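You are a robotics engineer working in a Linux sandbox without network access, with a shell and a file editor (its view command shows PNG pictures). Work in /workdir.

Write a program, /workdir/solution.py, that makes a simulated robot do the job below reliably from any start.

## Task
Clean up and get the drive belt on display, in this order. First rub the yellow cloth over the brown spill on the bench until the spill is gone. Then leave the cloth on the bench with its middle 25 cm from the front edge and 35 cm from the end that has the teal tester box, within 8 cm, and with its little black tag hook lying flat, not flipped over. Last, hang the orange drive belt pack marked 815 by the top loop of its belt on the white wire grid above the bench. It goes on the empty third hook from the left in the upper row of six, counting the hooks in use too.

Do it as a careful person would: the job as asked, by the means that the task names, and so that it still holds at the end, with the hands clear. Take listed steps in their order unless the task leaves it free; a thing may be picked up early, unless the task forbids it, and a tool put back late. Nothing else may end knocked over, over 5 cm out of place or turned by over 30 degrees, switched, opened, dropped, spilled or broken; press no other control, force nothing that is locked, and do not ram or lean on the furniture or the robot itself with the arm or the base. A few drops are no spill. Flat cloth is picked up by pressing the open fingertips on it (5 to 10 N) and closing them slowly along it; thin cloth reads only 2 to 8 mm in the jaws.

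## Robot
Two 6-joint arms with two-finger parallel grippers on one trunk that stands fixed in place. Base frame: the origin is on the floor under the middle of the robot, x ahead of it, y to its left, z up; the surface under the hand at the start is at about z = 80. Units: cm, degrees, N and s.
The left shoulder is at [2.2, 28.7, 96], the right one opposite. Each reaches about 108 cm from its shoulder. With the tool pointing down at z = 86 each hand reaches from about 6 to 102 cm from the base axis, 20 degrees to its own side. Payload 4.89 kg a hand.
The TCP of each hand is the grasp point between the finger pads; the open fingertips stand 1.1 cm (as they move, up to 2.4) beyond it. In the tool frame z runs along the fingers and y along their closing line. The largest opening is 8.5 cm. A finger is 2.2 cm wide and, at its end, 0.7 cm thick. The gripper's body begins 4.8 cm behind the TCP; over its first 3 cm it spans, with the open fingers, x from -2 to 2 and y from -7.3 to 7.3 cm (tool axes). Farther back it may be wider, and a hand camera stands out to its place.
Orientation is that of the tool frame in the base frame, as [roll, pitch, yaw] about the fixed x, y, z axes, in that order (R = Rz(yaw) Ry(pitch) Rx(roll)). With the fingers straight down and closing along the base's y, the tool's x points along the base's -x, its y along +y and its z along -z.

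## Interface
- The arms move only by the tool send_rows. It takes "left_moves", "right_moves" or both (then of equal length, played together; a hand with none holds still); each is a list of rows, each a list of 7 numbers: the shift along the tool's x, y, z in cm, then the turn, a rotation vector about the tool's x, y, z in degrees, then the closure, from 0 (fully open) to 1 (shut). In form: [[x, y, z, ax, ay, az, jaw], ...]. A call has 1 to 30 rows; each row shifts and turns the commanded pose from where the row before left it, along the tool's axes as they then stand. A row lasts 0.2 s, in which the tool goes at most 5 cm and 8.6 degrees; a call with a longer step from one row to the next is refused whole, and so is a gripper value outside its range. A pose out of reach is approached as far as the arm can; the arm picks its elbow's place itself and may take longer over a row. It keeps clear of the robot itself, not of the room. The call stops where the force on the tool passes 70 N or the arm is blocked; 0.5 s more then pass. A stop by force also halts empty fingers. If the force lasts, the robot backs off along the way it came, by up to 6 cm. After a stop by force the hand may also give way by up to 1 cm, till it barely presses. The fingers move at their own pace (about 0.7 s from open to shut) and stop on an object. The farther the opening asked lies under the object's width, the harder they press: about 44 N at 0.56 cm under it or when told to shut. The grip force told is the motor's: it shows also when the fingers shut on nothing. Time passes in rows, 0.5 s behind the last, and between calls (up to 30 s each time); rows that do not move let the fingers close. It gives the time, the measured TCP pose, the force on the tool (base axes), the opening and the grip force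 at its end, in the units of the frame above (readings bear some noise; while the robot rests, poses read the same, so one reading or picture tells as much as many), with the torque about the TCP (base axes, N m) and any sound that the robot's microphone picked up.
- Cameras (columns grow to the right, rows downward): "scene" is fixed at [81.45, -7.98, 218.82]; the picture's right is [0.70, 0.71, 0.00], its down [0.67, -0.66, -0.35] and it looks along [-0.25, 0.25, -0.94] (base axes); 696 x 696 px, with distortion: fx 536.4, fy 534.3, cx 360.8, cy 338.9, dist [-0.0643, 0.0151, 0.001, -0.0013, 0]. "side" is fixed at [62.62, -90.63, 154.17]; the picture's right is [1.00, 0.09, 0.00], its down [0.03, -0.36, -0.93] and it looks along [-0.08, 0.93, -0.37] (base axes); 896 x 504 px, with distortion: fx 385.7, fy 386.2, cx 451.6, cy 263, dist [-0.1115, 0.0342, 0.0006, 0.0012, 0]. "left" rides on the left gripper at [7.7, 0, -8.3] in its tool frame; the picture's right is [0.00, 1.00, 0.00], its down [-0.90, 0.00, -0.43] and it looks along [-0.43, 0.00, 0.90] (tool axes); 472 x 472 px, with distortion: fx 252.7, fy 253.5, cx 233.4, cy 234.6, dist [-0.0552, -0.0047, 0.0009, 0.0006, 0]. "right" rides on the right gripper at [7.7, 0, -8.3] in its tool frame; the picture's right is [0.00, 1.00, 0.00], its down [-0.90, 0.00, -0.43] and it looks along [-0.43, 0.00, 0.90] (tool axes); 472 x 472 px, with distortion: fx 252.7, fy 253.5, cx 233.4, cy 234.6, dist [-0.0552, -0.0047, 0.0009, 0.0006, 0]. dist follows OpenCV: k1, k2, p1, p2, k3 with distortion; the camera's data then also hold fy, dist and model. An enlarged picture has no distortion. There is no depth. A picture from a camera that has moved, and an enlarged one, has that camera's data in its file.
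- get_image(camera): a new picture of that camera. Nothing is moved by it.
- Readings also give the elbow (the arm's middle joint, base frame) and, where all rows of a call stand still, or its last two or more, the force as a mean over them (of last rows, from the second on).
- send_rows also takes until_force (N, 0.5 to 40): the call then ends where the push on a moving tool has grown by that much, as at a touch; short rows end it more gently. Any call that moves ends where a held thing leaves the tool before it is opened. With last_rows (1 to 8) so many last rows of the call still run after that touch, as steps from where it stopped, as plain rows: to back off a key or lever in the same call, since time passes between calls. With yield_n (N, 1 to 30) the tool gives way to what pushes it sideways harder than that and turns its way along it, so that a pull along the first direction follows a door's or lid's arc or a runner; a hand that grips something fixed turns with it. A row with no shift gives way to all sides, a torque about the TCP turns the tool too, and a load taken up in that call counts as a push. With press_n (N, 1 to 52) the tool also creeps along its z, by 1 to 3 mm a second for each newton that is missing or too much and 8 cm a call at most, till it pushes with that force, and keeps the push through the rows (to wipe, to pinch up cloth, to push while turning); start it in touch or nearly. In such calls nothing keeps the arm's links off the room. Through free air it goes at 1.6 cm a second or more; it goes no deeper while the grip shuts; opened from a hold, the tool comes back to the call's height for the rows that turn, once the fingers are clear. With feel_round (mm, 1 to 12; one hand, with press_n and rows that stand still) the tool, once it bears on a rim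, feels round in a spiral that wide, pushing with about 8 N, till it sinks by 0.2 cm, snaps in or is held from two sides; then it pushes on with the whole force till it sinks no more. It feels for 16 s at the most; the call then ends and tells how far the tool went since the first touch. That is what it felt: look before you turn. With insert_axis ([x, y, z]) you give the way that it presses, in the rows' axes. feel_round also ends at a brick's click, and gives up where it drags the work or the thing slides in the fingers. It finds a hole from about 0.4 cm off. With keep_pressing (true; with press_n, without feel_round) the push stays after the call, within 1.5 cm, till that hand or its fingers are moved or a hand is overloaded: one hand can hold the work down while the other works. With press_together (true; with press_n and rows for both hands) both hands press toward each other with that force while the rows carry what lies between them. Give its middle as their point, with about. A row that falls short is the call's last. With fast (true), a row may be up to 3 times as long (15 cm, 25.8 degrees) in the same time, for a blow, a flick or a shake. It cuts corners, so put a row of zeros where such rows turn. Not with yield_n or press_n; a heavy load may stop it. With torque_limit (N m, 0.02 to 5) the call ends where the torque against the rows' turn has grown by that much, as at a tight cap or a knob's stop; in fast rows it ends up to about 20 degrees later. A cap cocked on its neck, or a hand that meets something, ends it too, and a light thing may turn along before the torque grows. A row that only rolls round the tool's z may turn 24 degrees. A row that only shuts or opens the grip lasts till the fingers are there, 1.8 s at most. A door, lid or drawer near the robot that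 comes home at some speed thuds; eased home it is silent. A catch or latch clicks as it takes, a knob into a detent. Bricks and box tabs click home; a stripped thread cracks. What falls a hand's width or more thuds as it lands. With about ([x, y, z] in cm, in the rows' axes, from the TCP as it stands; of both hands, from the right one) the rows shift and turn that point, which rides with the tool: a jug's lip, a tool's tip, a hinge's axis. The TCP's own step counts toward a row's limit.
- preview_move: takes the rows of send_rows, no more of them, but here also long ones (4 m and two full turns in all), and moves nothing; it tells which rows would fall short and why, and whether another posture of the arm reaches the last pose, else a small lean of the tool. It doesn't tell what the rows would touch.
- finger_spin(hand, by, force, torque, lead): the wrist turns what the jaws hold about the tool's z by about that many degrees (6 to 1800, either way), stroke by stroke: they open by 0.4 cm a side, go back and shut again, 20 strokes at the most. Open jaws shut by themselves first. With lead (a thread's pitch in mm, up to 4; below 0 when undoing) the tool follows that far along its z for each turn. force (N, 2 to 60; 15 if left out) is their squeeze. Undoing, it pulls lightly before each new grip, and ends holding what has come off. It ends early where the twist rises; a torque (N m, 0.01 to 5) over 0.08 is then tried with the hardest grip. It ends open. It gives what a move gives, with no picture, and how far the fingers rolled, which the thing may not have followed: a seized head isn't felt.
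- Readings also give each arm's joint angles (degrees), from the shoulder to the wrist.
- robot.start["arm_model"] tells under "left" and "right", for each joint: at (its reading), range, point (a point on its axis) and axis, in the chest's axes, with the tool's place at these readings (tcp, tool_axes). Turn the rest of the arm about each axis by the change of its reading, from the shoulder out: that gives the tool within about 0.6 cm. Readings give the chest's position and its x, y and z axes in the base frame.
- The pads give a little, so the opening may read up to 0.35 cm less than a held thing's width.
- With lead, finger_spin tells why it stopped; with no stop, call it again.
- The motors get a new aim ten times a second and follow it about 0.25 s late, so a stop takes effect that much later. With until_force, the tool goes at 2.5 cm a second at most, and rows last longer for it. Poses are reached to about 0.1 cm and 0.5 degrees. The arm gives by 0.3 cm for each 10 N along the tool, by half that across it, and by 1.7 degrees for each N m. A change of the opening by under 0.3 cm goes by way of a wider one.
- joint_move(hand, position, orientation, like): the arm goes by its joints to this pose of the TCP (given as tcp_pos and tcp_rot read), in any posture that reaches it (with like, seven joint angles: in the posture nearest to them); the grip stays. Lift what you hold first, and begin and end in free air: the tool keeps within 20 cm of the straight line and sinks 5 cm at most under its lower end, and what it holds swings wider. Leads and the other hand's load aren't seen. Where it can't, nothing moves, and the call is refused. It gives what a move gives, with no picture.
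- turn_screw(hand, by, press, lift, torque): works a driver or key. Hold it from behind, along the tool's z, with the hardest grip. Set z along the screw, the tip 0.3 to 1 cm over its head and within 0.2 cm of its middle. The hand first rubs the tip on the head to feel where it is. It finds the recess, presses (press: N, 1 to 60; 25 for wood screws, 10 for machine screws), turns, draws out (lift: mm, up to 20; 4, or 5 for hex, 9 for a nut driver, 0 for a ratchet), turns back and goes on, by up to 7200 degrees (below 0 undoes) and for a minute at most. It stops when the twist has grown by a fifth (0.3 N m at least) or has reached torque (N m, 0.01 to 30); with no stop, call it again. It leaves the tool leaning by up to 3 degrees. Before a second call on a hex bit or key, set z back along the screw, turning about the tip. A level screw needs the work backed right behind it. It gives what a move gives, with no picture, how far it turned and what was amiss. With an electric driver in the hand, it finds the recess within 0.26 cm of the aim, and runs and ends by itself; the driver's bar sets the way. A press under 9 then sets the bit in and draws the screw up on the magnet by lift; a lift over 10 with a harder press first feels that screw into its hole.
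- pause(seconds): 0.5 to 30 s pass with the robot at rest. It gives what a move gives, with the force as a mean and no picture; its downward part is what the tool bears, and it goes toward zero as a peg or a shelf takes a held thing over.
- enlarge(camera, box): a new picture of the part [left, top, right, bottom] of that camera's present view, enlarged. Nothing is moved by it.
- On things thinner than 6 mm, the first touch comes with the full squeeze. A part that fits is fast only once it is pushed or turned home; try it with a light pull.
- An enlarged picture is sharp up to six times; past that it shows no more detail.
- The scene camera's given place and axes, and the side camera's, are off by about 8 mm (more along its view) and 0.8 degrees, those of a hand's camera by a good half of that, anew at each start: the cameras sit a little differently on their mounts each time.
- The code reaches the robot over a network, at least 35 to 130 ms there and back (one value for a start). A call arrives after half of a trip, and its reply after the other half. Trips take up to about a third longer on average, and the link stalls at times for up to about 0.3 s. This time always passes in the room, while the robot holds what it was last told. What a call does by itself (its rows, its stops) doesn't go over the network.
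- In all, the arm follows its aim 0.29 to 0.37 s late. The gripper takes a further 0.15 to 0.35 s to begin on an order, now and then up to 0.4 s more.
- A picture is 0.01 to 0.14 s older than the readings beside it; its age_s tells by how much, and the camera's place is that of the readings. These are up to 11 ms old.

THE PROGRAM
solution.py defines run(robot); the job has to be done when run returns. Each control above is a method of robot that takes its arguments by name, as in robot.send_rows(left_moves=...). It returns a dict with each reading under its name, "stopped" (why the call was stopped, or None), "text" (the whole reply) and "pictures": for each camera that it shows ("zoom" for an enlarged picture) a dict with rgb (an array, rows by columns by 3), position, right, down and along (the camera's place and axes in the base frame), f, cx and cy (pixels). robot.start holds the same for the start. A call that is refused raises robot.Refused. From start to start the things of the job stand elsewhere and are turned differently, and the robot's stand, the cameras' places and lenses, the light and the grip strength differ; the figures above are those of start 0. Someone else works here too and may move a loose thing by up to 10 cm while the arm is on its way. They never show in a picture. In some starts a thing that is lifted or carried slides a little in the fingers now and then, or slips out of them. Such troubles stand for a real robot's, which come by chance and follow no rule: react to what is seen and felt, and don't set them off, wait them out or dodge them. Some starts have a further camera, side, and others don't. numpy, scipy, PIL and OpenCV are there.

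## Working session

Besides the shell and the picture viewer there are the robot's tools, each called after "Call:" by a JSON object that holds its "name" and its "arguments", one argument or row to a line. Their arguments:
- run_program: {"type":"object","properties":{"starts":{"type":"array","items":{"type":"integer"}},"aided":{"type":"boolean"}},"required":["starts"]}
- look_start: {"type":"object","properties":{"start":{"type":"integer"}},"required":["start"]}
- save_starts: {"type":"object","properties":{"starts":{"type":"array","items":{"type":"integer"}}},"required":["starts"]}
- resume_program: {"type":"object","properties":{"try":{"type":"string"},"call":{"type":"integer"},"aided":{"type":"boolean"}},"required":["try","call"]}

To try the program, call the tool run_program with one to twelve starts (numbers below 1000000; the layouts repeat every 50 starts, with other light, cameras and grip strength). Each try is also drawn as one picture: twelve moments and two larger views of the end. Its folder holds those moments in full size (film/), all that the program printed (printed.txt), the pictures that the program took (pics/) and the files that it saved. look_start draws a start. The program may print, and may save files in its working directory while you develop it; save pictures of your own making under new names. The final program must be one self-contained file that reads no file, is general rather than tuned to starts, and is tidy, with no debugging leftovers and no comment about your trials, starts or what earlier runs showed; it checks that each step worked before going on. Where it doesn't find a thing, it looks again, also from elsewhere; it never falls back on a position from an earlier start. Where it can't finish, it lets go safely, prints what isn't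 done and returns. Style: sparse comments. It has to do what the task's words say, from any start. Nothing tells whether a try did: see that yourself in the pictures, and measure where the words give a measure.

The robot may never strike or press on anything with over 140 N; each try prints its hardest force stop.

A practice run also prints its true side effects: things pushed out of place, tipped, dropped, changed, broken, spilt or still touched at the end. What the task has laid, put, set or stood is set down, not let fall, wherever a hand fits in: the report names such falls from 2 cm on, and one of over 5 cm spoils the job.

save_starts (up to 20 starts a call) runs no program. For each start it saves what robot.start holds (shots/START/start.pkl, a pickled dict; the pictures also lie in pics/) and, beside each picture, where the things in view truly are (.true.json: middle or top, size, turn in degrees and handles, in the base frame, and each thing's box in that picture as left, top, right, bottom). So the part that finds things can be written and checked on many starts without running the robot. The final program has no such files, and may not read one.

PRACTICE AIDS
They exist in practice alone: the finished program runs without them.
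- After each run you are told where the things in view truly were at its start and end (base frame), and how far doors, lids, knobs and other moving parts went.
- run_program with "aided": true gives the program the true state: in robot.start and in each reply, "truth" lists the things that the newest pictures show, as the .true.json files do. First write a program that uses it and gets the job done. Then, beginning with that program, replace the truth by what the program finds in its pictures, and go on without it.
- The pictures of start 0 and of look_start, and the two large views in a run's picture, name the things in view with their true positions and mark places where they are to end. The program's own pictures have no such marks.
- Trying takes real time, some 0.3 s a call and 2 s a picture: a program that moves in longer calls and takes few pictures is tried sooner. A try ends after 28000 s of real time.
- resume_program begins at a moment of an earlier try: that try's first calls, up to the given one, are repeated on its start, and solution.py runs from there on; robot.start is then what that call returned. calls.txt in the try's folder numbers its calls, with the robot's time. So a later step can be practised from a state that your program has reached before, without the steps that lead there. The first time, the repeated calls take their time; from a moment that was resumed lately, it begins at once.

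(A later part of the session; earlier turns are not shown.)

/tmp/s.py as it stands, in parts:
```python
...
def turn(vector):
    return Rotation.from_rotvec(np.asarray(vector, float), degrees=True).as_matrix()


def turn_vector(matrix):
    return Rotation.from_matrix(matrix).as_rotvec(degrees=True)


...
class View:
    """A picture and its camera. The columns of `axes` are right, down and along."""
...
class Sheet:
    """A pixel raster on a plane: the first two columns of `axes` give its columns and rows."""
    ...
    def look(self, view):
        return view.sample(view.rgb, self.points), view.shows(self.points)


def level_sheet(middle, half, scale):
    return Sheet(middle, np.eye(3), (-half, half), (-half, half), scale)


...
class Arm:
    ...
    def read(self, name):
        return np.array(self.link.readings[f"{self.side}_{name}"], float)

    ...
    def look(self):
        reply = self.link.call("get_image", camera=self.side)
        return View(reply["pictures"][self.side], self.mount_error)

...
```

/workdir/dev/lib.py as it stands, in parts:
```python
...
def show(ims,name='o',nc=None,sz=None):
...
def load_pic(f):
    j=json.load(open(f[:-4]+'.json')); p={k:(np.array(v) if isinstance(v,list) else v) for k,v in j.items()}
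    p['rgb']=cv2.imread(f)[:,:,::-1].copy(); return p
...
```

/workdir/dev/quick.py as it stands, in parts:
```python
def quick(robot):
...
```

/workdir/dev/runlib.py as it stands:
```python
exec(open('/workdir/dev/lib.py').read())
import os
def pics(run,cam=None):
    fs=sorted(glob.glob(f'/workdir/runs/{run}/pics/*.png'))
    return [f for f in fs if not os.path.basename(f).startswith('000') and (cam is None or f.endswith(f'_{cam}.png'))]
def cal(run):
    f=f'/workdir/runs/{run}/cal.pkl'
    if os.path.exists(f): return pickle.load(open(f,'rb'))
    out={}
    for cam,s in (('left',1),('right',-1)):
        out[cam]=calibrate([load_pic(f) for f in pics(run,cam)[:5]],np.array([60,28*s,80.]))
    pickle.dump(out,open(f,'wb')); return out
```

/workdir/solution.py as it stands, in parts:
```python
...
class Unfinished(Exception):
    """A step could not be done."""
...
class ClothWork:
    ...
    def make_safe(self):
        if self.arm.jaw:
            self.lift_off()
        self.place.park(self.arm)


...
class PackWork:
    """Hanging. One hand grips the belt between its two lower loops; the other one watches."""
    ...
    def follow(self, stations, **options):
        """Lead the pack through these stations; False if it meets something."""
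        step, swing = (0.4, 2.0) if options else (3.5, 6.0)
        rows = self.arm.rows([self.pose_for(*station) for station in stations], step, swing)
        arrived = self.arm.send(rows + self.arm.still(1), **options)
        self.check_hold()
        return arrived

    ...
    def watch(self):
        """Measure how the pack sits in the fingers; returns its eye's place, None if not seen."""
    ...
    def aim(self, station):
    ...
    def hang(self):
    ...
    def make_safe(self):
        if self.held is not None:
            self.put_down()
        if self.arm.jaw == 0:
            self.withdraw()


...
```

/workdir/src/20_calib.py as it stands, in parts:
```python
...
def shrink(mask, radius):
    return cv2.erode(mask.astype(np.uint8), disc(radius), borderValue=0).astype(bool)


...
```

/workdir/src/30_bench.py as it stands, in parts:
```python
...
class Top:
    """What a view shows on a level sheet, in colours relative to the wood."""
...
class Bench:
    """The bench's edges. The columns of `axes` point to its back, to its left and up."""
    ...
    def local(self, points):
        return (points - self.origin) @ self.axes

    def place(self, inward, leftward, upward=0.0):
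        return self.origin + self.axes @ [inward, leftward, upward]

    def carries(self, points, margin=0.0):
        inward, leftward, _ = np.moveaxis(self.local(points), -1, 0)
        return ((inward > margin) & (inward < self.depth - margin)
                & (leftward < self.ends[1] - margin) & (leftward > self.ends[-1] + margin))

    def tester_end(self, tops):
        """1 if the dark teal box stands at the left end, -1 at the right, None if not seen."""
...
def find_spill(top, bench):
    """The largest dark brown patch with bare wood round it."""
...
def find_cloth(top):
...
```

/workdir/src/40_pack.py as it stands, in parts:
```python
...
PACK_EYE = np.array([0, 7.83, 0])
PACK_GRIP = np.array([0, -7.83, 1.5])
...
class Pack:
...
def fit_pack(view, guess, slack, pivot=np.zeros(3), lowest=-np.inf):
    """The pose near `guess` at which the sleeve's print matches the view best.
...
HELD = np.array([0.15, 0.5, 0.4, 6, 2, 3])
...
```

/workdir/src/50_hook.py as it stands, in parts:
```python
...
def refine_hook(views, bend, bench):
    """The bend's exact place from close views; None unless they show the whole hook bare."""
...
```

```bash
cd /workdir && cat dev/lib.py; for r in runs/023_* runs/024_*; do echo -n "$r "; ls $r/pics/*.png | grep -v 000_ | sed 's/.*_//; s/.png//' | cut -c1 | tr -d '\n'; echo; done
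```

```text
import glob,pickle,time,sys,json
for f in sorted(glob.glob('/workdir/src/*.py')): exec(compile(open(f).read(),f,'exec'))
np.set_printoptions(precision=2,suppress=True,linewidth=160)
def show(ims,name='o',nc=None,sz=None):
    out=[]
    for im in ims:
        im=np.asarray(im)
        if im.dtype==bool: im=im.astype(np.uint8)*255
        if im.dtype!=np.uint8: im=(255*(im-im.min())/(np.ptp(im)+1e-9)).astype(np.uint8)
        if im.ndim==2: im=np.dstack([im]*3)
        if sz: im=cv2.resize(im,(sz,int(sz*im.shape[0]/im.shape[1])),interpolation=cv2.INTER_AREA if sz<im.shape[1] else cv2.INTER_CUBIC)
        out.append(im)
    H=max(a.shape[0] for a in out);W=max(a.shape[1] for a in out); nc=nc or len(out)
    out=[np.pad(a,((0,H-a.shape[0]+2),(0,W-a.shape[1]+2),(0,0))) for a in out]
    while len(out)%nc: out.append(out[0]*0)
    cv2.imwrite(f'/workdir/out/{name}.png',np.vstack([np.hstack(out[k:k+nc]) for k in range(0,len(out),nc)])[:,:,::-1])
def load_pic(f):
    j=json.load(open(f[:-4]+'.json')); p={k:(np.array(v) if isinstance(v,list) else v) for k,v in j.items()}
    p['rgb']=cv2.imread(f)[:,:,::-1].copy(); return p
def fake_bench(D):
    b=Bench.__new__(Bench); c=D['truth']['bench top']['top']
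    b.back,b.left,b.axes=X,Y,np.eye(3); b.height=79.96; b.origin=np.array([c[0]-39.8,0,79.96]); b.depth=79.5; b.ends={1:c[1]+80,-1:c[1]-80}
    return b
runs/023_start71 lllllrrrrrlllrrrrrrrrrrrrzllrrzzzzzllzllzlzzzzzzzr
runs/023_start72 lllllrrrrrlllrrrrrrrrrrrrzllrrzzzzzlzzzzzzr
runs/023_start73 lllllrrrrrlllrrrrrrrrrrrrzllrrzzzzzllzlzzzzzzzzzzr
runs/023_start74 lllllrrrrrlllrrrrrrrrrrrrzllrrzzzzzlzzzzzzzr
runs/023_start75 lllllrrrrrlllrrrrrrrrrrrrzllrrzzzzzlzzzzzzr
runs/023_start76 lllllrrrrrlllrrrrrrrrrrrrzllrrzzzzzllzllzlzzzzzzr
runs/024_start78 lllllrrrrrlllrrrrrrrrrrrrzllrrzzzzzlzzzzzzr
runs/024_start79 lllllrrrrrlllrrrrrrrrrrrrzllrrzzzzzlzzzzzzzr
runs/024_start80 lllllrrrrrlllrrrlllrrrlllrrrrrrrrrrrrzllrrzzzzzlzzzzzzr
runs/024_start81 lllllrrrrrlllrrrrrrrrrrrrzllrrzzzzzllzlzzzzzzr
runs/024_start82 lllllrrrrrlllrrrrrrrrrrrrzllrrzzzzzlzzzzzzr
runs/024_start83 lllllrrrrrlllrrrrrrrrrrrrzllrrzzzzzllzlzzzzzzr
runs/024_start84 lllllrrrrrlllrrrrrrrrrrrrzllrrzzzzzllzlzzzzzzr
runs/024_start85 lllllrrrrrlllrrrrrrrrrrrrzllrrzzzzzlzzzzzzr
runs/024_start86 lllllrrrrrlllrrrrrrrrrrrrzllrrzzzzzllzlzzzzzzr
runs/024_start87 lllllrrrrrlllrrrrrrrrrrrrzllrrzzzzzlzllzllzlzzzzzzr
runs/024_start88 lllllrrrrrlllrrrrrrrrrrrrzllrrzzzzzllzlzzzzzzr
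runs/024_start89 lllllrrrrrlllrrrrrrrrrrrrzllrrzzzzzllzllzlzzzzzzzr
```

```bash
cd /workdir && cat > /tmp/a.py <<'EOF'
exec(open('/workdir/dev/runlib.py').read())
run='024_start80'
C=cal(run); print(C)
h=np.mean([C[c][1] for c in C])
plan=Sheet(h*Z,np.eye(3),(0,135),(-125,135),3)
fs=pics(run)[10:28]
tops=[]
for f in fs:
    cam=f.split('_')[-1][:-4]
    tops.append(Top(View(load_pic(f),C[cam][0]),plan,C[cam][3]))
for n in (6,12,18):
    try:
        b=Bench(tops[:n]); print(n,b.origin,b.back,b.depth,b.ends,b.tester_end(tops[:n]))
        teal = np.any([top.shown & (top.red < -0.3) & (np.abs(top.yellow + 0.24) < 0.14)& (top.light < -0.4) for top in tops[:n]], 0)
        teal = shrink(teal, 1) & b.carries(plan.points, -8)
        leftward = b.local(plan.points[teal])[:, 1]
        print({sign: np.sum(sign * (end - leftward) < 32) / 9 for sign, end in b.ends.items()})
    except Unfinished as e: print(n,e)
show([t.view.rgb for t in tops[:6]],'o',3)
EOF
python /tmp/a.py
```

```text
{'left': (array([ 0.27, -0.02, -0.85, -0.42,  0.18, -0.07]), np.float64(79.94682187874352), 452, array([0.17, 0.29, 5.07], dtype=float32)), 'right': (array([-0.59,  0.48, -0.13,  0.03, -0.2 , -0.58]), np.float64(79.97285353530829), 862, array([0.15, 0.28, 5.16], dtype=float32))}
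6 [20.29 -0.02 79.96] [ 1. -0.  0.] 79.73034581848044 {1: np.float64(95.04883226646224), -1: np.float64(-64.94524251470855)} None
{1: np.float64(0.0), -1: np.float64(2.888888888888889)}
12 [20.13  0.04 79.96] [ 1.  0. -0.] 79.96596326008708 {1: np.float64(94.9360258792845), -1: np.float64(-65.06556516228096)} None
{1: np.float64(0.0), -1: np.float64(3.4444444444444446)}
18 [20.07  0.08 79.96] [ 1.  0. -0.] 80.1697840721886 {1: np.float64(95.12654588278069), -1: np.float64(-65.13049109435414)} -1
{1: np.float64(0.0), -1: np.float64(6.333333333333333)}
```

View /workdir/out/o.png

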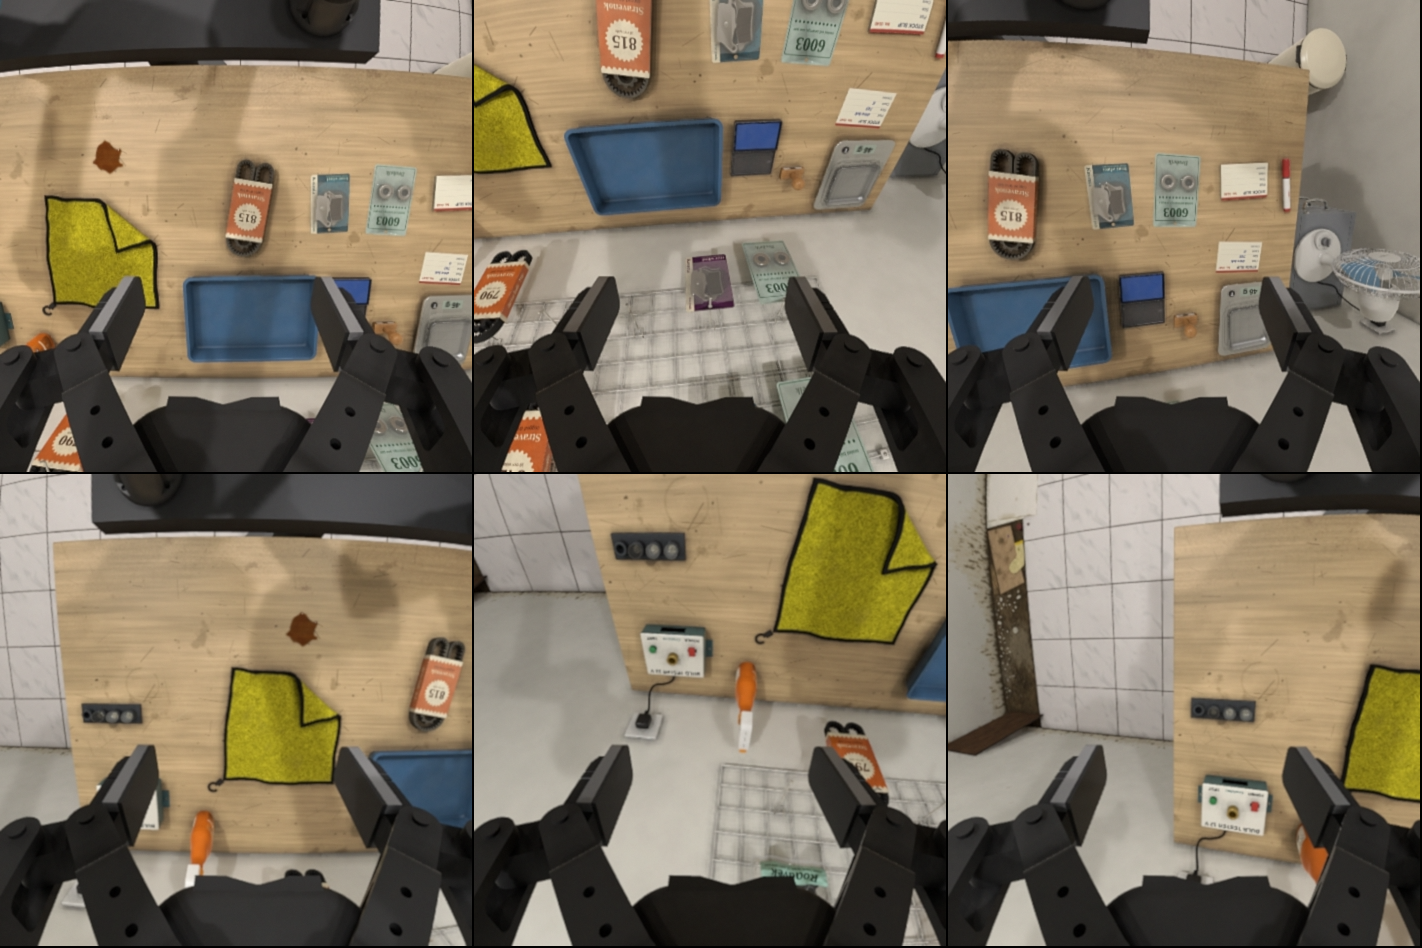

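```bash
cd /workdir && nproc && cat > /tmp/a.py <<'EOF'
exec(open('/workdir/dev/runlib.py').read())
from multiprocessing import Pool
def one(run):
    C=cal(run)
    h=np.mean([C[c][1] for c in C])
    plan=Sheet(h*Z,np.eye(3),(0,135),(-125,135),3)
    fs=pics(run)[10:16]
    tops=[]
    for f in fs:
        cam=f.split('_')[-1][:-4]
        tops.append(Top(View(load_pic(f),C[cam][0]),plan,C[cam][3]))
    b=Bench(tops); out=[]
    for red,yel,tol,sh in ((-0.3,-0.24,0.14,1),(-0.3,-0.24,0.14,0),(-0.25,-0.24,0.14,1),(-0.25,-0.24,0.12,0),(-0.22,-0.24,0.12,1)):
        teal = np.any([top.shown & (top.red < red) & (np.abs(top.yellow - yel) < tol)& (top.light < -0.4) for top in tops], 0)
        teal = (shrink(teal, 1) if sh else teal) & b.carries(plan.points, -8)
        leftward = b.local(plan.points[teal])[:, 1]
        out.append('%5.1f/%4.1f'%tuple(np.sum(sign * (b.ends[sign] - leftward) < 32) / 9 for sign in (-1,1)))
    sp=[find_spill(t,b) for t in tops]; cl=[find_cloth(t) for t in tops]
    return f"{run} x0={b.origin[0]:.1f} d={b.depth:.1f} ends {b.ends[1]:.1f} {b.ends[-1]:.1f} marks {C['left'][2]} {C['right'][2]} | "+' '.join(out)+' | spill '+str([round(s.area) for s in sp if s])
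runs=[os.path.basename(r) for r in sorted(glob.glob('/workdir/runs/0*')) if int(os.path.basename(r)[:3]) in (17,18,19,23,24)]
for r in runs: print(one(r))
EOF
time python /tmp/a.py
```

```text
2
017_start60 x0=25.1 d=80.2 ends 95.3 -64.7 marks 323 577 |  18.9/ 0.0  31.4/ 0.0  32.9/ 0.0  52.2/ 0.0  43.0/ 0.0 | spill [32]
017_start61 x0=25.2 d=79.8 ends 90.0 -69.9 marks 439 535 |  18.2/ 0.0  31.2/ 0.0  34.3/ 0.0  52.7/ 0.0  42.2/ 0.2 | spill [8, 31]
017_start62 x0=25.3 d=79.7 ends 95.1 -64.9 marks 403 565 |  17.4/ 0.0  29.1/ 0.0  31.2/ 0.0  49.2/ 0.0  42.6/ 0.0 | spill [31]
018_start63 x0=20.1 d=79.9 ends 95.1 -64.9 marks 546 910 |   6.4/ 0.0  16.1/ 0.0  15.0/ 0.0  28.9/ 0.0  17.9/ 0.0 | spill [28, 11, 32]
018_start64 x0=30.0 d=80.2 ends 94.9 -65.2 marks 884 1041 |  11.7/ 0.0  21.2/ 0.1  19.8/ 0.0  35.2/ 0.1  22.8/ 0.0 | spill [30, 33]
018_start65 x0=25.1 d=80.0 ends 94.9 -65.1 marks 750 886 |   7.9/ 0.0  16.4/ 0.0  13.9/ 0.0  27.3/ 0.0  19.8/ 0.2 | spill [30, 32]
019_start66 x0=30.0 d=79.9 ends 100.3 -60.1 marks 724 1035 |  13.8/ 0.0  25.3/ 0.0  18.2/ 0.0  36.6/ 0.0  27.7/ 0.0 | spill [28, 32]
019_start67 x0=25.2 d=79.8 ends 89.9 -70.1 marks 808 977 |  12.7/ 0.0  22.8/ 0.0  17.9/ 0.0  33.0/ 0.0  24.7/ 0.0 | spill [30, 32]
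019_start68 x0=20.2 d=79.7 ends 89.9 -69.8 marks 630 912 |   5.9/ 0.0  15.7/ 0.0  11.6/ 0.0  25.0/ 0.0  19.7/ 0.0 | spill [32, 9, 31]
019_start69 x0=25.1 d=80.1 ends 94.8 -65.2 marks 640 941 |   9.9/ 0.0  19.1/ 0.0  16.6/ 0.0  30.7/ 0.0  21.9/ 0.0 | spill [28, 33]
019_start70 x0=29.9 d=80.2 ends 94.9 -65.1 marks 764 1023 |  12.4/ 0.0  23.1/ 0.0  22.0/ 0.0  39.7/ 0.0  24.0/ 0.0 | spill [30, 33, 31]
019_start77 x0=34.9 d=79.9 ends 95.0 -64.7 marks 1031 963 |  19.9/ 0.0  33.3/ 0.2  26.8/ 0.0  45.7/ 0.2  32.8/ 0.3 | spill [31, 33, 33]
023_start71 x0=25.0 d=79.7 ends 95.0 -65.0 marks 705 931 |   9.4/ 0.0  20.9/ 0.0  17.6/ 0.0  33.4/ 0.0  20.7/ 0.0 | spill [29, 33]
023_start72 x0=25.2 d=79.9 ends 94.9 -65.1 marks 747 835 |  10.3/ 0.0  20.0/ 0.2  17.4/ 0.0  33.0/ 0.2  21.6/ 0.0 | spill [31, 33]
023_start73 x0=29.9 d=80.6 ends 89.5 -70.4 marks 793 769 |  12.0/ 0.0  22.7/ 0.0  21.0/ 0.0  35.9/ 0.0  30.7/ 0.0 | spill [30, 30]
023_start74 x0=20.2 d=79.9 ends 89.9 -70.1 marks 559 855 |   6.3/ 0.0  16.6/ 0.0  15.9/ 0.0  29.2/ 0.0  18.2/ 0.0 | spill [31, 10, 32]
023_start75 x0=29.9 d=80.0 ends 99.9 -60.0 marks 677 985 |  16.2/ 0.0  30.3/ 0.0  24.0/ 0.0  43.4/ 0.0  28.4/ 0.0 | spill [29, 31]
023_start76 x0=25.2 d=79.8 ends 90.0 -69.7 marks 769 1005 |  13.0/ 0.0  23.6/ 0.1  21.0/ 0.0  36.9/ 0.1  25.8/ 0.0 | spill [31, 11, 33]
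024_start78 x0=29.8 d=80.1 ends 94.8 -64.8 marks 751 726 |  11.7/ 0.0  21.9/ 0.0  20.4/ 0.0  36.6/ 0.0  21.9/ 0.0 | spill [31, 32, 32]
024_start79 x0=30.0 d=80.5 ends 89.8 -70.2 marks 844 937 |  13.4/ 0.0  25.9/ 0.3  23.7/ 0.0  41.0/ 0.3  26.3/ 0.4 | spill [31, 8, 33]
024_start80 x0=20.3 d=79.7 ends 95.0 -64.9 marks 452 862 |   2.9/ 0.0  11.7/ 0.0  10.3/ 0.0  23.3/ 0.0  17.3/ 0.0 | spill [29, 9, 31]
024_start81 x0=29.9 d=80.1 ends 89.7 -70.2 marks 819 923 |  17.3/ 0.0  29.7/ 0.0  27.7/ 0.0  44.7/ 0.0  30.2/ 0.0 | spill [31, 10, 32]
024_start82 x0=30.0 d=80.0 ends 99.9 -60.2 marks 844 1044 |  14.7/ 0.0  26.7/ 0.0  22.6/ 0.0  40.1/ 0.0  29.0/ 0.0 | spill [30, 32]
024_start83 x0=25.0 d=80.0 ends 95.0 -65.0 marks 702 976 |   9.2/ 0.0  19.3/ 0.0  18.3/ 0.0  32.4/ 0.0  20.6/ 0.0 | spill [30, 32]
024_start84 x0=29.8 d=80.0 ends 94.8 -65.2 marks 946 1056 |  14.1/ 0.0  25.1/ 0.0  23.1/ 0.0  40.2/ 0.0  25.6/ 0.0 | spill [30, 10, 33, 33]
024_start85 x0=20.0 d=80.0 ends 95.0 -65.0 marks 559 914 |   4.2/ 0.0  12.6/ 0.0  11.9/ 0.0  23.7/ 0.0  14.3/ 0.0 | spill [30, 10, 31]
024_start86 x0=20.3 d=79.7 ends 100.0 -59.7 marks 664 959 |   6.0/ 0.0  16.6/ 0.0  13.6/ 0.0  27.8/ 0.0  18.0/ 0.0 | spill [29, 9, 33]
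024_start87 x0=25.0 d=80.0 ends 94.9 -65.0 marks 698 904 |   8.3/ 0.0  17.6/ 0.1  17.2/ 0.0  31.2/ 0.1  19.9/ 0.2 | spill [30, 32]
024_start88 x0=20.0 d=79.7 ends 100.0 -60.0 marks 218 868 |   5.1/ 0.0  15.6/ 0.0  12.3/ 0.0  27.3/ 0.2  16.9/ 0.0 | spill [29, 32]
024_start89 x0=25.2 d=79.9 ends 89.9 -70.1 marks 711 1021 |  13.7/ 0.0  25.3/ 0.0  21.3/ 0.0  37.1/ 0.0  24.4/ 0.0 | spill [31, 32]
real	4m39.025s
user	4m25.758s
sys	0m31.416s
```

```bash
cd /workdir && sed -i 's/(top.red < -0.3) & (np.abs(top.yellow + 0.24) < 0.14)/(top.red < -0.22) \& (np.abs(top.yellow + 0.24) < 0.12)/' src/30_bench.py && grep -n "teal = " -A1 src/30_bench.py && tail -45 runs/023_start73/calls.txt | tr '\n' ';' && cat > /tmp/b.py <<'EOF'
exec(open('/workdir/dev/runlib.py').read())
fs=pics('023_start73')[-11:-1]
show([load_pic(f)['rgb'] for f in fs],'o',5,300)
EOF
python /tmp/b.py
```

```text
72:        teal = np.any([top.shown & (top.red < -0.22) & (np.abs(top.yellow + 0.24) < 0.12)
73-                       & (top.light < -0.4) for top in tops], 0)
74:        teal = shrink(teal, 1) & self.carries(sheet.points, -8)
75-        leftward = self.local(sheet.points[teal])[:, 1]
123 244.9 s get_image;124 249.1 s send_rows;125 251.3 s send_rows;126 252.4 s send_rows;127 252.5 s enlarge;128 255.1 s send_rows;129 255.1 s get_image;130 257.8 s send_rows;131 259.1 s send_rows;132 261.4 s send_rows;133 262.5 s send_rows;134 264.2 s send_rows;135 265.9 s send_rows;136 267.7 s send_rows;137 271.8 s send_rows;138 276.5 s send_rows;139 276.6 s enlarge;140 278.4 s send_rows;141 278.5 s enlarge;142 280.2 s send_rows;143 280.3 s enlarge;144 283.7 s send_rows;145 283.8 s enlarge;146 289.3 s send_rows;147 289.4 s enlarge;148 291.4 s send_rows;149 291.5 s enlarge;150 298.8 s send_rows;151 299.9 s send_rows;152 299.9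 s enlarge;153 302.8 s send_rows;154 302.9 s enlarge;155 304.8 s send_rows;156 306.7 s send_rows;157 309.2 s send_rows;158 309.2 s enlarge;159 313.1 s send_rows;160 313.2 s enlarge;161 315.1 s send_rows;162 318.3 s send_rows;163 320.6 s send_rows;164 323.7 s send_rows;165 325.6 s send_rows;166 325.7 s get_image;167 327.4 s send_rows;
```

View /workdir/out/o.png

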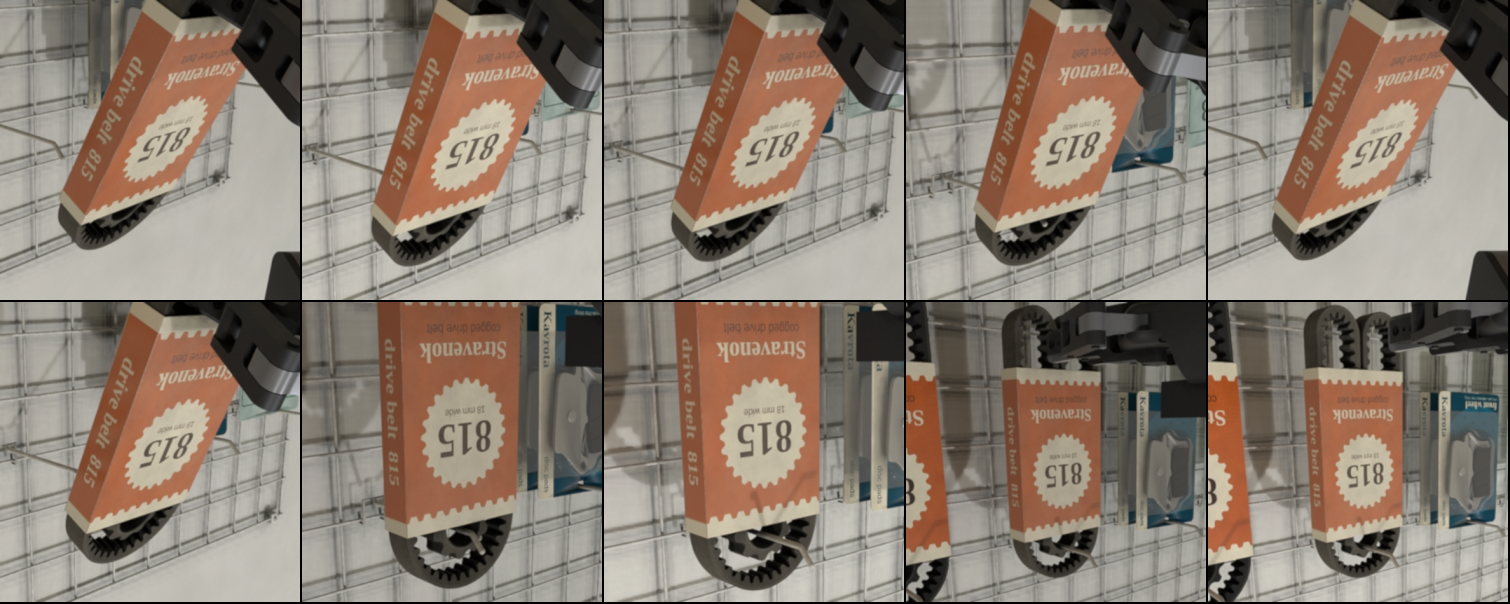

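```bash
cd /workdir && cat > /tmp/b.py <<'EOF'
exec(open('/workdir/dev/runlib.py').read())
run='023_start73'
C=cal(run)
fs=pics(run)[-11:-1]
bend=np.array([103-4.76,17.5,142.89])
hv=[View(load_pic(f),C['left' if i<2 else 'right'][0]) for i,f in enumerate([f for f in pics(run) if f.endswith('zoom.png')][1:5])]
class B: back,left,axes=X,Y,np.eye(3)
bend=refine_hook(hv,bend,B); print(bend)
up=np.column_stack([-Y,Z,-X])
for f,st in zip(fs,[(-7,3,25),(-3,1.85,25),(-3,1.85,25),(-1,1,25),(-7,3,25),(-3,1.85,25),(1.3,0,0),(4.5,0,0),(4.5,-.5,0),(4.5,-.5,0)]):
    v=View(load_pic(f),C['right'][0])
    ax=turn(st[2]*Y)@up
    g=Pack(bend+[st[0],0,st[1]]-ax@PACK_EYE,ax)
    p=fit_pack(v,g,HELD*2.5,PACK_GRIP,lowest=-2)
    print(os.path.basename(f),round(p.score,3),p.place(PACK_EYE)-bend,p.place(PACK_GRIP)-bend,turn_vector(ax.T@p.axes))
EOF
python /tmp/b.py; ls runs/023_start73; python -c "
import json; print(json.load(open('/workdir/runs/023_start73/pics/'+sorted(__import__('os').listdir('/workdir/runs/023_start73/pics'))[-4])))"
```

```text
[ 98.11  17.62 142.87]
168_zoom.png 0.973 [-6.25 -0.22  2.52] [-14.78  -0.24 -10.7 ] [-2.34  0.48  0.05]
170_zoom.png 0.984 [-3.4  -0.05  1.8 ] [-11.15  -0.16 -11.88] [0.93 0.41 0.37]
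172_zoom.png 0.984 [-2.99 -0.1   1.79] [-10.99  -0.16 -11.76] [-0.06  0.49  0.2 ]
174_zoom.png 0.988 [-0.08 -0.05  0.52] [ -7.91  -0.1  -13.13] [0.63 0.17 0.14]
177_zoom.png 0.974 [-7.21 -0.14  2.89] [-15.01  -0.16 -10.77] [0.72 0.61 0.02]
179_zoom.png 0.984 [-3.   -0.04  1.8 ] [-10.94  -0.14 -11.79] [0.18 0.53 0.29]
182_zoom.png 0.995 [ 1.54 -0.11  0.13] [ -0.12  -0.12 -15.52] [-0.6   0.78 -0.01]
184_zoom.png 0.996 [4.28 0.1  0.02] [  2.87   0.15 -15.65] [ 0.34  0.26 -0.19]
189_zoom.png 0.994 [ 4.37  0.06 -0.61] [  2.83  -0.   -16.26] [-0.17  0.47  0.19]
191_zoom.png 0.994 [ 4.38  0.06 -0.59] [  2.83  -0.01 -16.25] [-0.18  0.49  0.2 ]
cal.pkl
calls.txt
film
film.png
pics
printed.txt
solution.py
{'position': [68.25, -8.83, 130.74], 'right': [-0.6613, 0.7501, -0.0016], 'down': [-0.2167, -0.189, 0.9578], 'along': [0.7181, 0.6338, 0.2874], 'f': 756.7, 'cx': 280.8, 'cy': 394.6, 'age_s': 0.035}
```

```bash
cd /workdir && cat > /tmp/c.py <<'EOF'
exec(open('/workdir/dev/runlib.py').read())
runs=[os.path.basename(r) for r in sorted(glob.glob('/workdir/runs/0*')) if int(os.path.basename(r)[:3]) in [int(a) for a in sys.argv[1:]]]
ims=[]
for run in runs:
    C=cal(run)
    fs=pics(run); k=[i for i,f in enumerate(fs) if f.endswith('zoom.png')][0]
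    after=View(load_pic(fs[k-2]),C['right'][0])
    before=View(load_pic(fs[13]),C['right'][0])
    plan=Sheet(80*Z,np.eye(3),(0,135),(-125,135),3)
    class B:
        def carries(p,m): return (p[...,0]>30)&(p[...,0]<70)&(np.abs(p[...,1])<30)
    sp=find_spill(Top(before,plan,C['right'][3]),B)
    sh=level_sheet(sp.middle,9,8)
    t=Top(after,sh,C['right'][3])
    red=np.clip(128+(cv2.GaussianBlur(t.red,(0,0),2)-np.median(t.red))*2000,0,255).astype(np.uint8)
    ims+=[sh.look(before)[0],sh.look(after)[0],red]
show(ims,'o',9)
EOF
python /tmp/c.py 23 24
```

```text
(no output)
```

View /workdir/out/o.png

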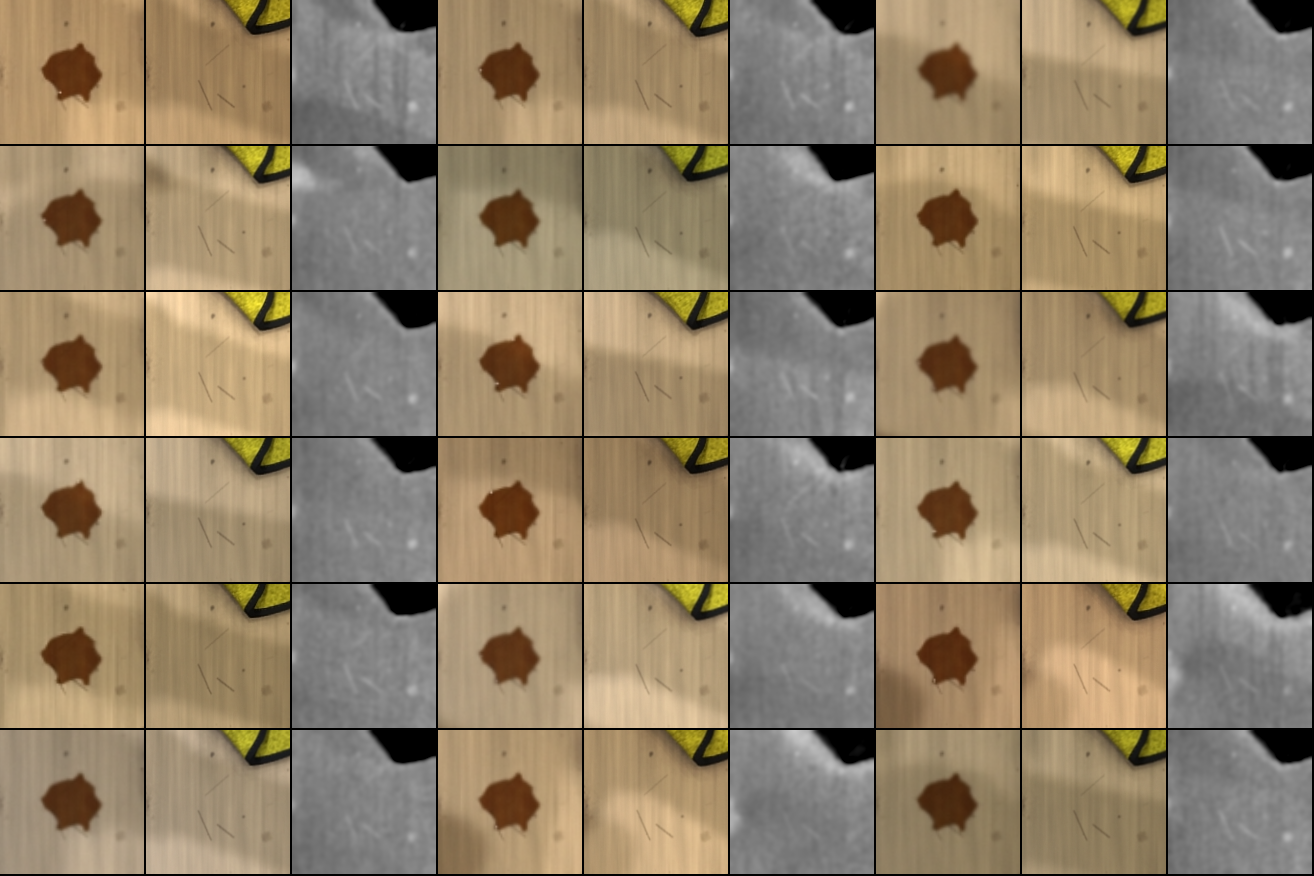

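```bash
cd /workdir && cat dev/quick.py; echo ------; cat dev/tail_drop.py | head -50
```

```text
def quick(robot):
    place=Workplace(robot)
    T={t['name']:t for t in robot.start['truth']}
    for arm in place.arms.values(): place.park(arm)
    for arm in place.arms.values(): h=place.calibrate_camera(arm); place.park(arm)
    b=Bench.__new__(Bench); c=T['bench top']['top']
    b.back,b.left,b.axes=X,Y,np.eye(3); b.height=h; b.origin=np.array([c[0]-40,0,h]); b.depth=80; b.ends={1:c[1]+80,-1:c[1]-80}
    place.bench=b; place.tops=[]; place.plan=Sheet(h*Z,np.eye(3),(0,135),(-125,135),3)
    PackWork.find_hook=lambda s:np.array(T['third upper bench hook']['top'])+[-4.95,0,-0.18]
    W=PackWork(place); t=T['815 drive belt pack']; W.pack=Pack(np.array(t['centre']),turn(t['yaw']*Z))
    return W,np.random.default_rng(int(abs(t['yaw'])*1000+t['centre'][0]*10+robot.start['left_ft_force'][0]*7919)%100000)
------

def quick(robot):
    place=Workplace(robot)
    T={t['name']:t for t in robot.start['truth']}
    for arm in place.arms.values(): place.park(arm)
    for arm in place.arms.values(): h=place.calibrate_camera(arm); place.park(arm)
    b=Bench.__new__(Bench); c=T['bench top']['top']
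    b.back,b.left,b.axes=X,Y,np.eye(3); b.height=h; b.origin=np.array([c[0]-40,0,h]); b.depth=80; b.ends={1:c[1]+80,-1:c[1]-80}
    place.bench=b; place.tops=[]; place.plan=Sheet(h*Z,np.eye(3),(0,135),(-125,135),3)
    PackWork.find_hook=lambda s:np.array(T['third upper bench hook']['top'])+[-4.95,0,-0.18]
    W=PackWork(place); t=T['815 drive belt pack']; W.pack=Pack(np.array(t['centre']),turn(t['yaw']*Z))
    return W,np.random.default_rng(int(abs(t['yaw'])*1000+t['centre'][0]*10+robot.start['left_ft_force'][0]*7919)%100000)
drop={'at':None}
_send2=Arm.send
def _s2(self,rows,**o):
    if drop['at'] is not None and self.jaw==1.0 and self.side=='left' and drop['armed']:
        rows=[list(r) for r in rows]
        if drop['at']<len(rows):
            k=drop['at']; drop['at']=None
            rows+=self.still(max(0,k+7-len(rows)))
            for r in rows[k:k+5]: r[6]=0.62
            p,A=self.pose()
            for r in rows[:k+2]: p=p+A@r[:3]; A=A@turn(r[3:6])
            print('DROP at',p,'tilt',round(np.degrees(np.arccos(-A[2,2]))))
            r=_send2(self,rows+self.still(2),**o); return r
        drop['at']-=len(rows)
    return _send2(self,rows,**o)
Arm.send=_s2
def where(robot):
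    t=[t for t in robot.get_image(camera='scene')['truth'] if '815' in t['name']]
    print('TRUE',[(x['centre'],x.get('yaw'),x.get('tilt')) for x in t])
def run(robot):
    W,rng=quick(robot)
    for k in range(8):
        drop.update(at=int(rng.integers(5,42)),armed=False)
        try:
            W.pick_up(); drop['armed']=True
            W.carry_to_hook()
            if drop['at'] is not None: drop['at']=0; W.follow([(-7,3,25)])
            W.arm.send(W.arm.still(3)); W.check_hold()
            print('still held'); W.put_down()
        except Slipped:
            W.let_go()
        except Unfinished as e:
            print(e); return
        here=W.arm.pose()[0]; W.withdraw(); where(robot)
        try: W.seek(here)
        except Unfinished as e:
            print(e); return
```

```bash
cd /workdir && cat > dev/tail_giveup.py <<'EOF'

def run(robot):
    W,rng=quick(robot)
    real=PackWork.thread; n=[0]
    def bad(self):
        n[0]+=1
        if n[0]<=3:
            self.watch(); self.aim((-3,1.85,25)); self.follow([(-7,3,25)]); return False
        if n[0]==4:
            self.watch(); self.aim((-3,1.85,25)); raise Unfinished('forced')
        return real(self)
    PackWork.thread=bad
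    try:
        W.hang()
    except Unfinished as e:
        print('stopped',e)
        W.make_safe()
        t=[t for t in robot.get_image(camera='scene')['truth'] if '815' in t['name']]
        print('TRUE',[(x['centre'],x.get('yaw'),x.get('tilt')) for x in t])
        W.hang()
EOF
cat src/*.py dev/log.py dev/quick.py dev/tail_giveup.py > solution.py
```

```text
(no output)
```

Call:
{"name": "run_program", "arguments": {
  "starts": [78,79],
  "aided": true
}}

```text
start 78: the program ran to its end; ended at 296 s after 133 calls; force stops 0; side effects: none; picture: runs/025_start78/film.png
truly, at the start (base frame, cm): microfibre cloth middle [74.0, -11.0, 80.5]; bench top top [70.0, 15.0, 80.0], turned -180.0 degrees; 815 drive belt pack middle [64.2, 28.1, 81.1], turned 82.0 degrees; third upper bench hook top [103.0, 22.5, 143.0], turned -90.0 degrees
truly, at the end (base frame, cm): microfibre cloth middle [74.0, -11.0, 80.5]; bench top top [70.0, 15.0, 80.0], turned -180.0 degrees; 815 drive belt pack middle [102.5, 22.5, 134.5], turned -90.0 degrees; third upper bench hook top [103.0, 22.5, 143.0], turned -90.0 degrees; front brake pad pack middle [61.6, 45.7, 80.5], turned -87.0 degrees; indicator bulb middle [70.0, -47.6, 83.2], turned -180.0 degrees; indicator bulb middle [70.0, -51.1, 83.2], turned -180.0 degrees; blackened bulb middle [70.0, -54.6, 83.2], turned -180.0 degrees; bearing pack middle [60.8, 60.9, 80.6], turned -93.0 degrees
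truly, parts that move: plugs drawer slides from 0 (shut) to 330 (open) mm: 0 at the start, 0 to 0 on the way, 0 at the end; tester power switch turns from -12 (shut) to 12 (open) degrees: -12 at the start, -12 to -12 on the way, -12 at the end; test button slides from 0 (shut) to 4 (open) mm: -0 at the start, -0 to -0 on the way, -0 at the end
y([-0.03,  0.16,  0.01]), array([-0.81, -0.18, -0.62]), array([ 1.1, -0.7, -1.8]))
  [100] watch -> (array([-6.95, -0.1 ,  2.96]), 'held', array([ 0.01,  0.12, -0.  ]), array([-0.82, -0.21, -0.62]), array([-0.7,  0.1, -1.1]))
  [102] watch -> (array([-2.99,  0.03,  1.87]), 'held', array([-0.03,  0.15, -0.01]), array([-0.7 , -0.21, -0.67]), array([ 0.1,  0.3, -2.2]))
    ! 125.9 left [72.26, 26.92, 82.61] F [0.6, 0.5, 0.2] gap 2.08 stopped in row 22 (left hand): the force on the tool changed by as much as was asked; the  
  [149] seek -> (array([64.4 , 28.1 , 81.09]), array([ 0.  ,  0.  , 81.09]), np.float64(0.983))
  [158] hover 0 -> (True, array([64.29, 28.05, 81.09]), array([ 0.  ,  0.  , 81.08]), np.float64(0.976))
  [167] grasp -> (True, array(2.07), array(26.8))
  [184] watch -> (array([-7.  ,  0.09,  3.01]), 'held', array([ 0.04,  0.15, -0.04]), array([-0.34, -0.32, -0.59]), array([ 1. ,  0.8, -1.3]))
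  [186] watch -> (array([-2.94, -0.07,  1.91]), 'held', array([-0.01,  0.18,  0.02]), array([-0.42, -0.2 , -0.58]), array([-0.2,  0.7, -1.6]))
stopped forced
    ! 208.5 left [72.52, 26.74, 82.63] F [0.9, 0.3, -0.2] gap 2.07 stopped in row 21 (left hand): the force on the tool changed by as much as was asked; the  
TRUE [([64.8, 28.0, 81.1], 81.0, 0)]
  [235] hover 0 -> (True, array([64.57, 27.91, 81.09]), array([ 0.  ,  0.  , 80.79]), np.float64(0.972))
  [244] grasp -> (True, array(2.08), array(26.9))
  [262] watch -> (array([-7.26, -0.33,  2.97]), 'held', array([ 0.  ,  0.12, -0.  ]), array([-0.21, -0.18, -0.85]), array([-0.4, -0.1, -1.1]))
  [264] watch -> (array([-2.94,  0.03,  1.9 ]), 'held', array([-0.03,  0.19,  0.04]), array([-0.17, -0.11, -0.9 ]), array([ 0.3, -0.2, -2.2]))
  [272] watch -> (array([ 1.58, -0.03, -0.12]), 'held', array([-0.01,  0.18,  0.15]), array([-0.33,  0.02, -0.7 ]), array([-1.3,  1. , -1.8]))
  [275] watch -> (array([ 4.63,  0.02, -0.04]), 'held', array([-0.02,  0.16,  0.17]), array([-0.25, -0.09, -0.75]), array([ 0. ,  0.4, -1.3]))
    ! 276.6 left [101.02, 22.31, 126.61] F [-0.3, -0.4, 0.5] gap 2.08 stopped in row 3 (left hand): the force on the tool changed by as much as was asked; the c 
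  [277] thread -> True
  [281] see_hanging -> (array([ 4.54, -0.06, -0.58]), array([-0.11, -0.08, -0.86]), np.float64(0.995), array([-0.3 ,  0.31,  3.03]))
  [285] see_hanging -> (array([ 4.53, -0.07, -0.58]), array([-0.1 , -0.16, -0.86]), np.float64(0.995), array([-0.39,  0.33,  7.97]))
pack: hangs on the hook, 4.5 cm behind its tip

start 79: the program ran to its end; ended at 267 s after 131 calls; force stops 0; side effects: none; picture: runs/025_start79/film.png
truly, at the start (base frame, cm): microfibre cloth middle [74.0, -16.0, 80.5]; bench top top [70.0, 10.0, 80.0], turned -180.0 degrees; 815 drive belt pack middle [63.7, 18.6, 81.1], turned -174.0 degrees; third upper bench hook top [103.0, 17.5, 143.0], turned -90.0 degrees
truly, at the end (base frame, cm): microfibre cloth middle [74.0, -16.0, 80.5]; bench top top [70.0, 10.0, 80.0], turned -180.0 degrees; 815 drive belt pack middle [102.7, 17.5, 134.5], turned -90.0 degrees; third upper bench hook top [103.0, 17.5, 143.0], turned -90.0 degrees; front brake pad pack middle [60.2, 40.7, 80.5], turned -87.0 degrees; bearing pack middle [59.4, 55.9, 80.6], turned -93.0 degrees; indicator bulb middle [70.0, -52.6, 83.2], turned -180.0 degrees; indicator bulb middle [70.0, -56.1, 83.2], turned -180.0 degrees
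truly, parts that move: plugs drawer slides from 0 (shut) to 330 (open) mm: 0 at the start, 0 to 0 on the way, 0 at the end; brakes drawer slides from 0 (shut) to 330 (open) mm: 0 at the start, 0 to 0 on the way, 0 at the end; tester power switch turns from -12 (shut) to 12 (open) degrees: -12 at the start, -12 to -12 on the way, -12 at the end; test button slides from 0 (shut) to 4 (open) mm: -0 at the start, -0 to -0 on the way, -0 at the end
,  0.03, -0.15]), array([-0.49, -0.29, -1.02]), array([-0.2,  0.5, -1.4]))
  [93] watch -> (array([-6.84,  0.1 ,  2.82]), 'held', array([ 0.  ,  0.04, -0.13]), array([-0.41, -0.47, -1.06]), array([ 0.8,  0.2, -0.5]))
  [95] watch -> (array([-3.04, -0.1 ,  1.95]), 'held', array([-0.03,  0.04, -0.16]), array([-0.42, -0.31, -1.02]), array([ 0.2,  0.3, -1.7]))
    ! 116.2 left [62.9, 26.78, 82.5] F [1.1, -0.7, 0.3] gap 2.09 stopped in row 22 (left hand): the force on the tool changed by as much as was asked; the  
  [137] seek -> (array([63.82, 18.9 , 81.03]), array([   0.  ,    0.  , -174.32]), np.float64(0.973))
  [144] hover 0 -> (True, array([63.82, 18.89, 81.03]), array([   0.  ,   -0.  , -174.38]), np.float64(0.995))
  [153] grasp -> (True, array(2.1), array(28.8))
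  [167] watch -> (array([-6.93,  0.13,  2.88]), 'held', array([ 0.02,  0.07, -0.12]), array([-0.2 , -0.56, -0.69]), array([-0.5, -0.2, -1.7]))
  [168] watch -> (array([-2.96, -0.13,  1.94]), 'held', array([ 0.01,  0.07, -0.16]), array([-0.28, -0.43, -0.67]), array([ 0.1,  0.8, -1.1]))
stopped forced
    ! 188.4 left [62.99, 27.33, 82.53] F [0.1, 0.4, 0.9] gap 2.1 stopped in row 22 (left hand): the force on the tool changed by as much as was asked; the  
TRUE [([63.8, 19.5, 81.1], -174.0, 0)]
  [210] hover 0 -> (True, array([63.93, 19.46, 81.03]), array([   0.  ,   -0.01, -174.38]), np.float64(0.995))
  [219] grasp -> (True, array(2.04), array(28.8))
  [233] watch -> (array([-6.96, -0.45,  2.76]), 'held', array([ 0.02,  0.04, -0.09]), array([-0.02, -0.27, -0.56]), array([-0.6, -0.4, -1.1]))
  [235] watch -> (array([-2.84,  0.03,  1.94]), 'held', array([-0.01,  0.08, -0.06]), array([ 0.03, -0.27, -0.65]), array([ 0. , -0.5, -1.3]))
  [243] watch -> (array([1.52, 0.09, 0.08]), 'held', array([-0.07,  0.09,  0.08]), array([-0.05, -0.14, -0.55]), array([-0.2, -0.5, -2.1]))
  [246] watch -> (array([4.64, 0.05, 0.06]), 'held', array([-0.09,  0.08,  0.08]), array([-0.03, -0.25, -0.49]), array([ 0.4, -0.3, -1.2]))
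    ! 247.8 left [101.0, 17.44, 126.64] F [-0.1, -0.4, -0.9] gap 2.04 stopped in row 4 (left hand): the force on the tool changed by as much as was asked; the c 
  [248] thread -> True
  [252] see_hanging -> (array([ 4.57, -0.07, -0.5 ]), array([ 0.16, -0.21, -0.24]), np.float64(0.996), array([-0.42,  0.08,  3.12]))
  [256] see_hanging -> (array([ 4.57, -0.07, -0.5 ]), array([ 0.15, -0.21, -0.24]), np.float64(0.995), array([-0.28,  0.06,  8.21]))
pack: hangs on the hook, 4.6 cm behind its tip
```

```bash
cd /workdir && cat src/*.py > solution.py
```

```text
(no output)
```

```bash
cd /workdir && cat src/*.py > solution.py && cp solution.py out/solution_clean_026.py && diff out/solution_clean_023.py solution.py; grep -n "open(\|pickle\|truth\|imwrite" solution.py
```

```text
386c386
<         teal = np.any([top.shown & (top.red < -0.3) & (np.abs(top.yellow + 0.24) < 0.14)
---
>         teal = np.any([top.shown & (top.red < -0.22) & (np.abs(top.yellow + 0.24) < 0.12)
```

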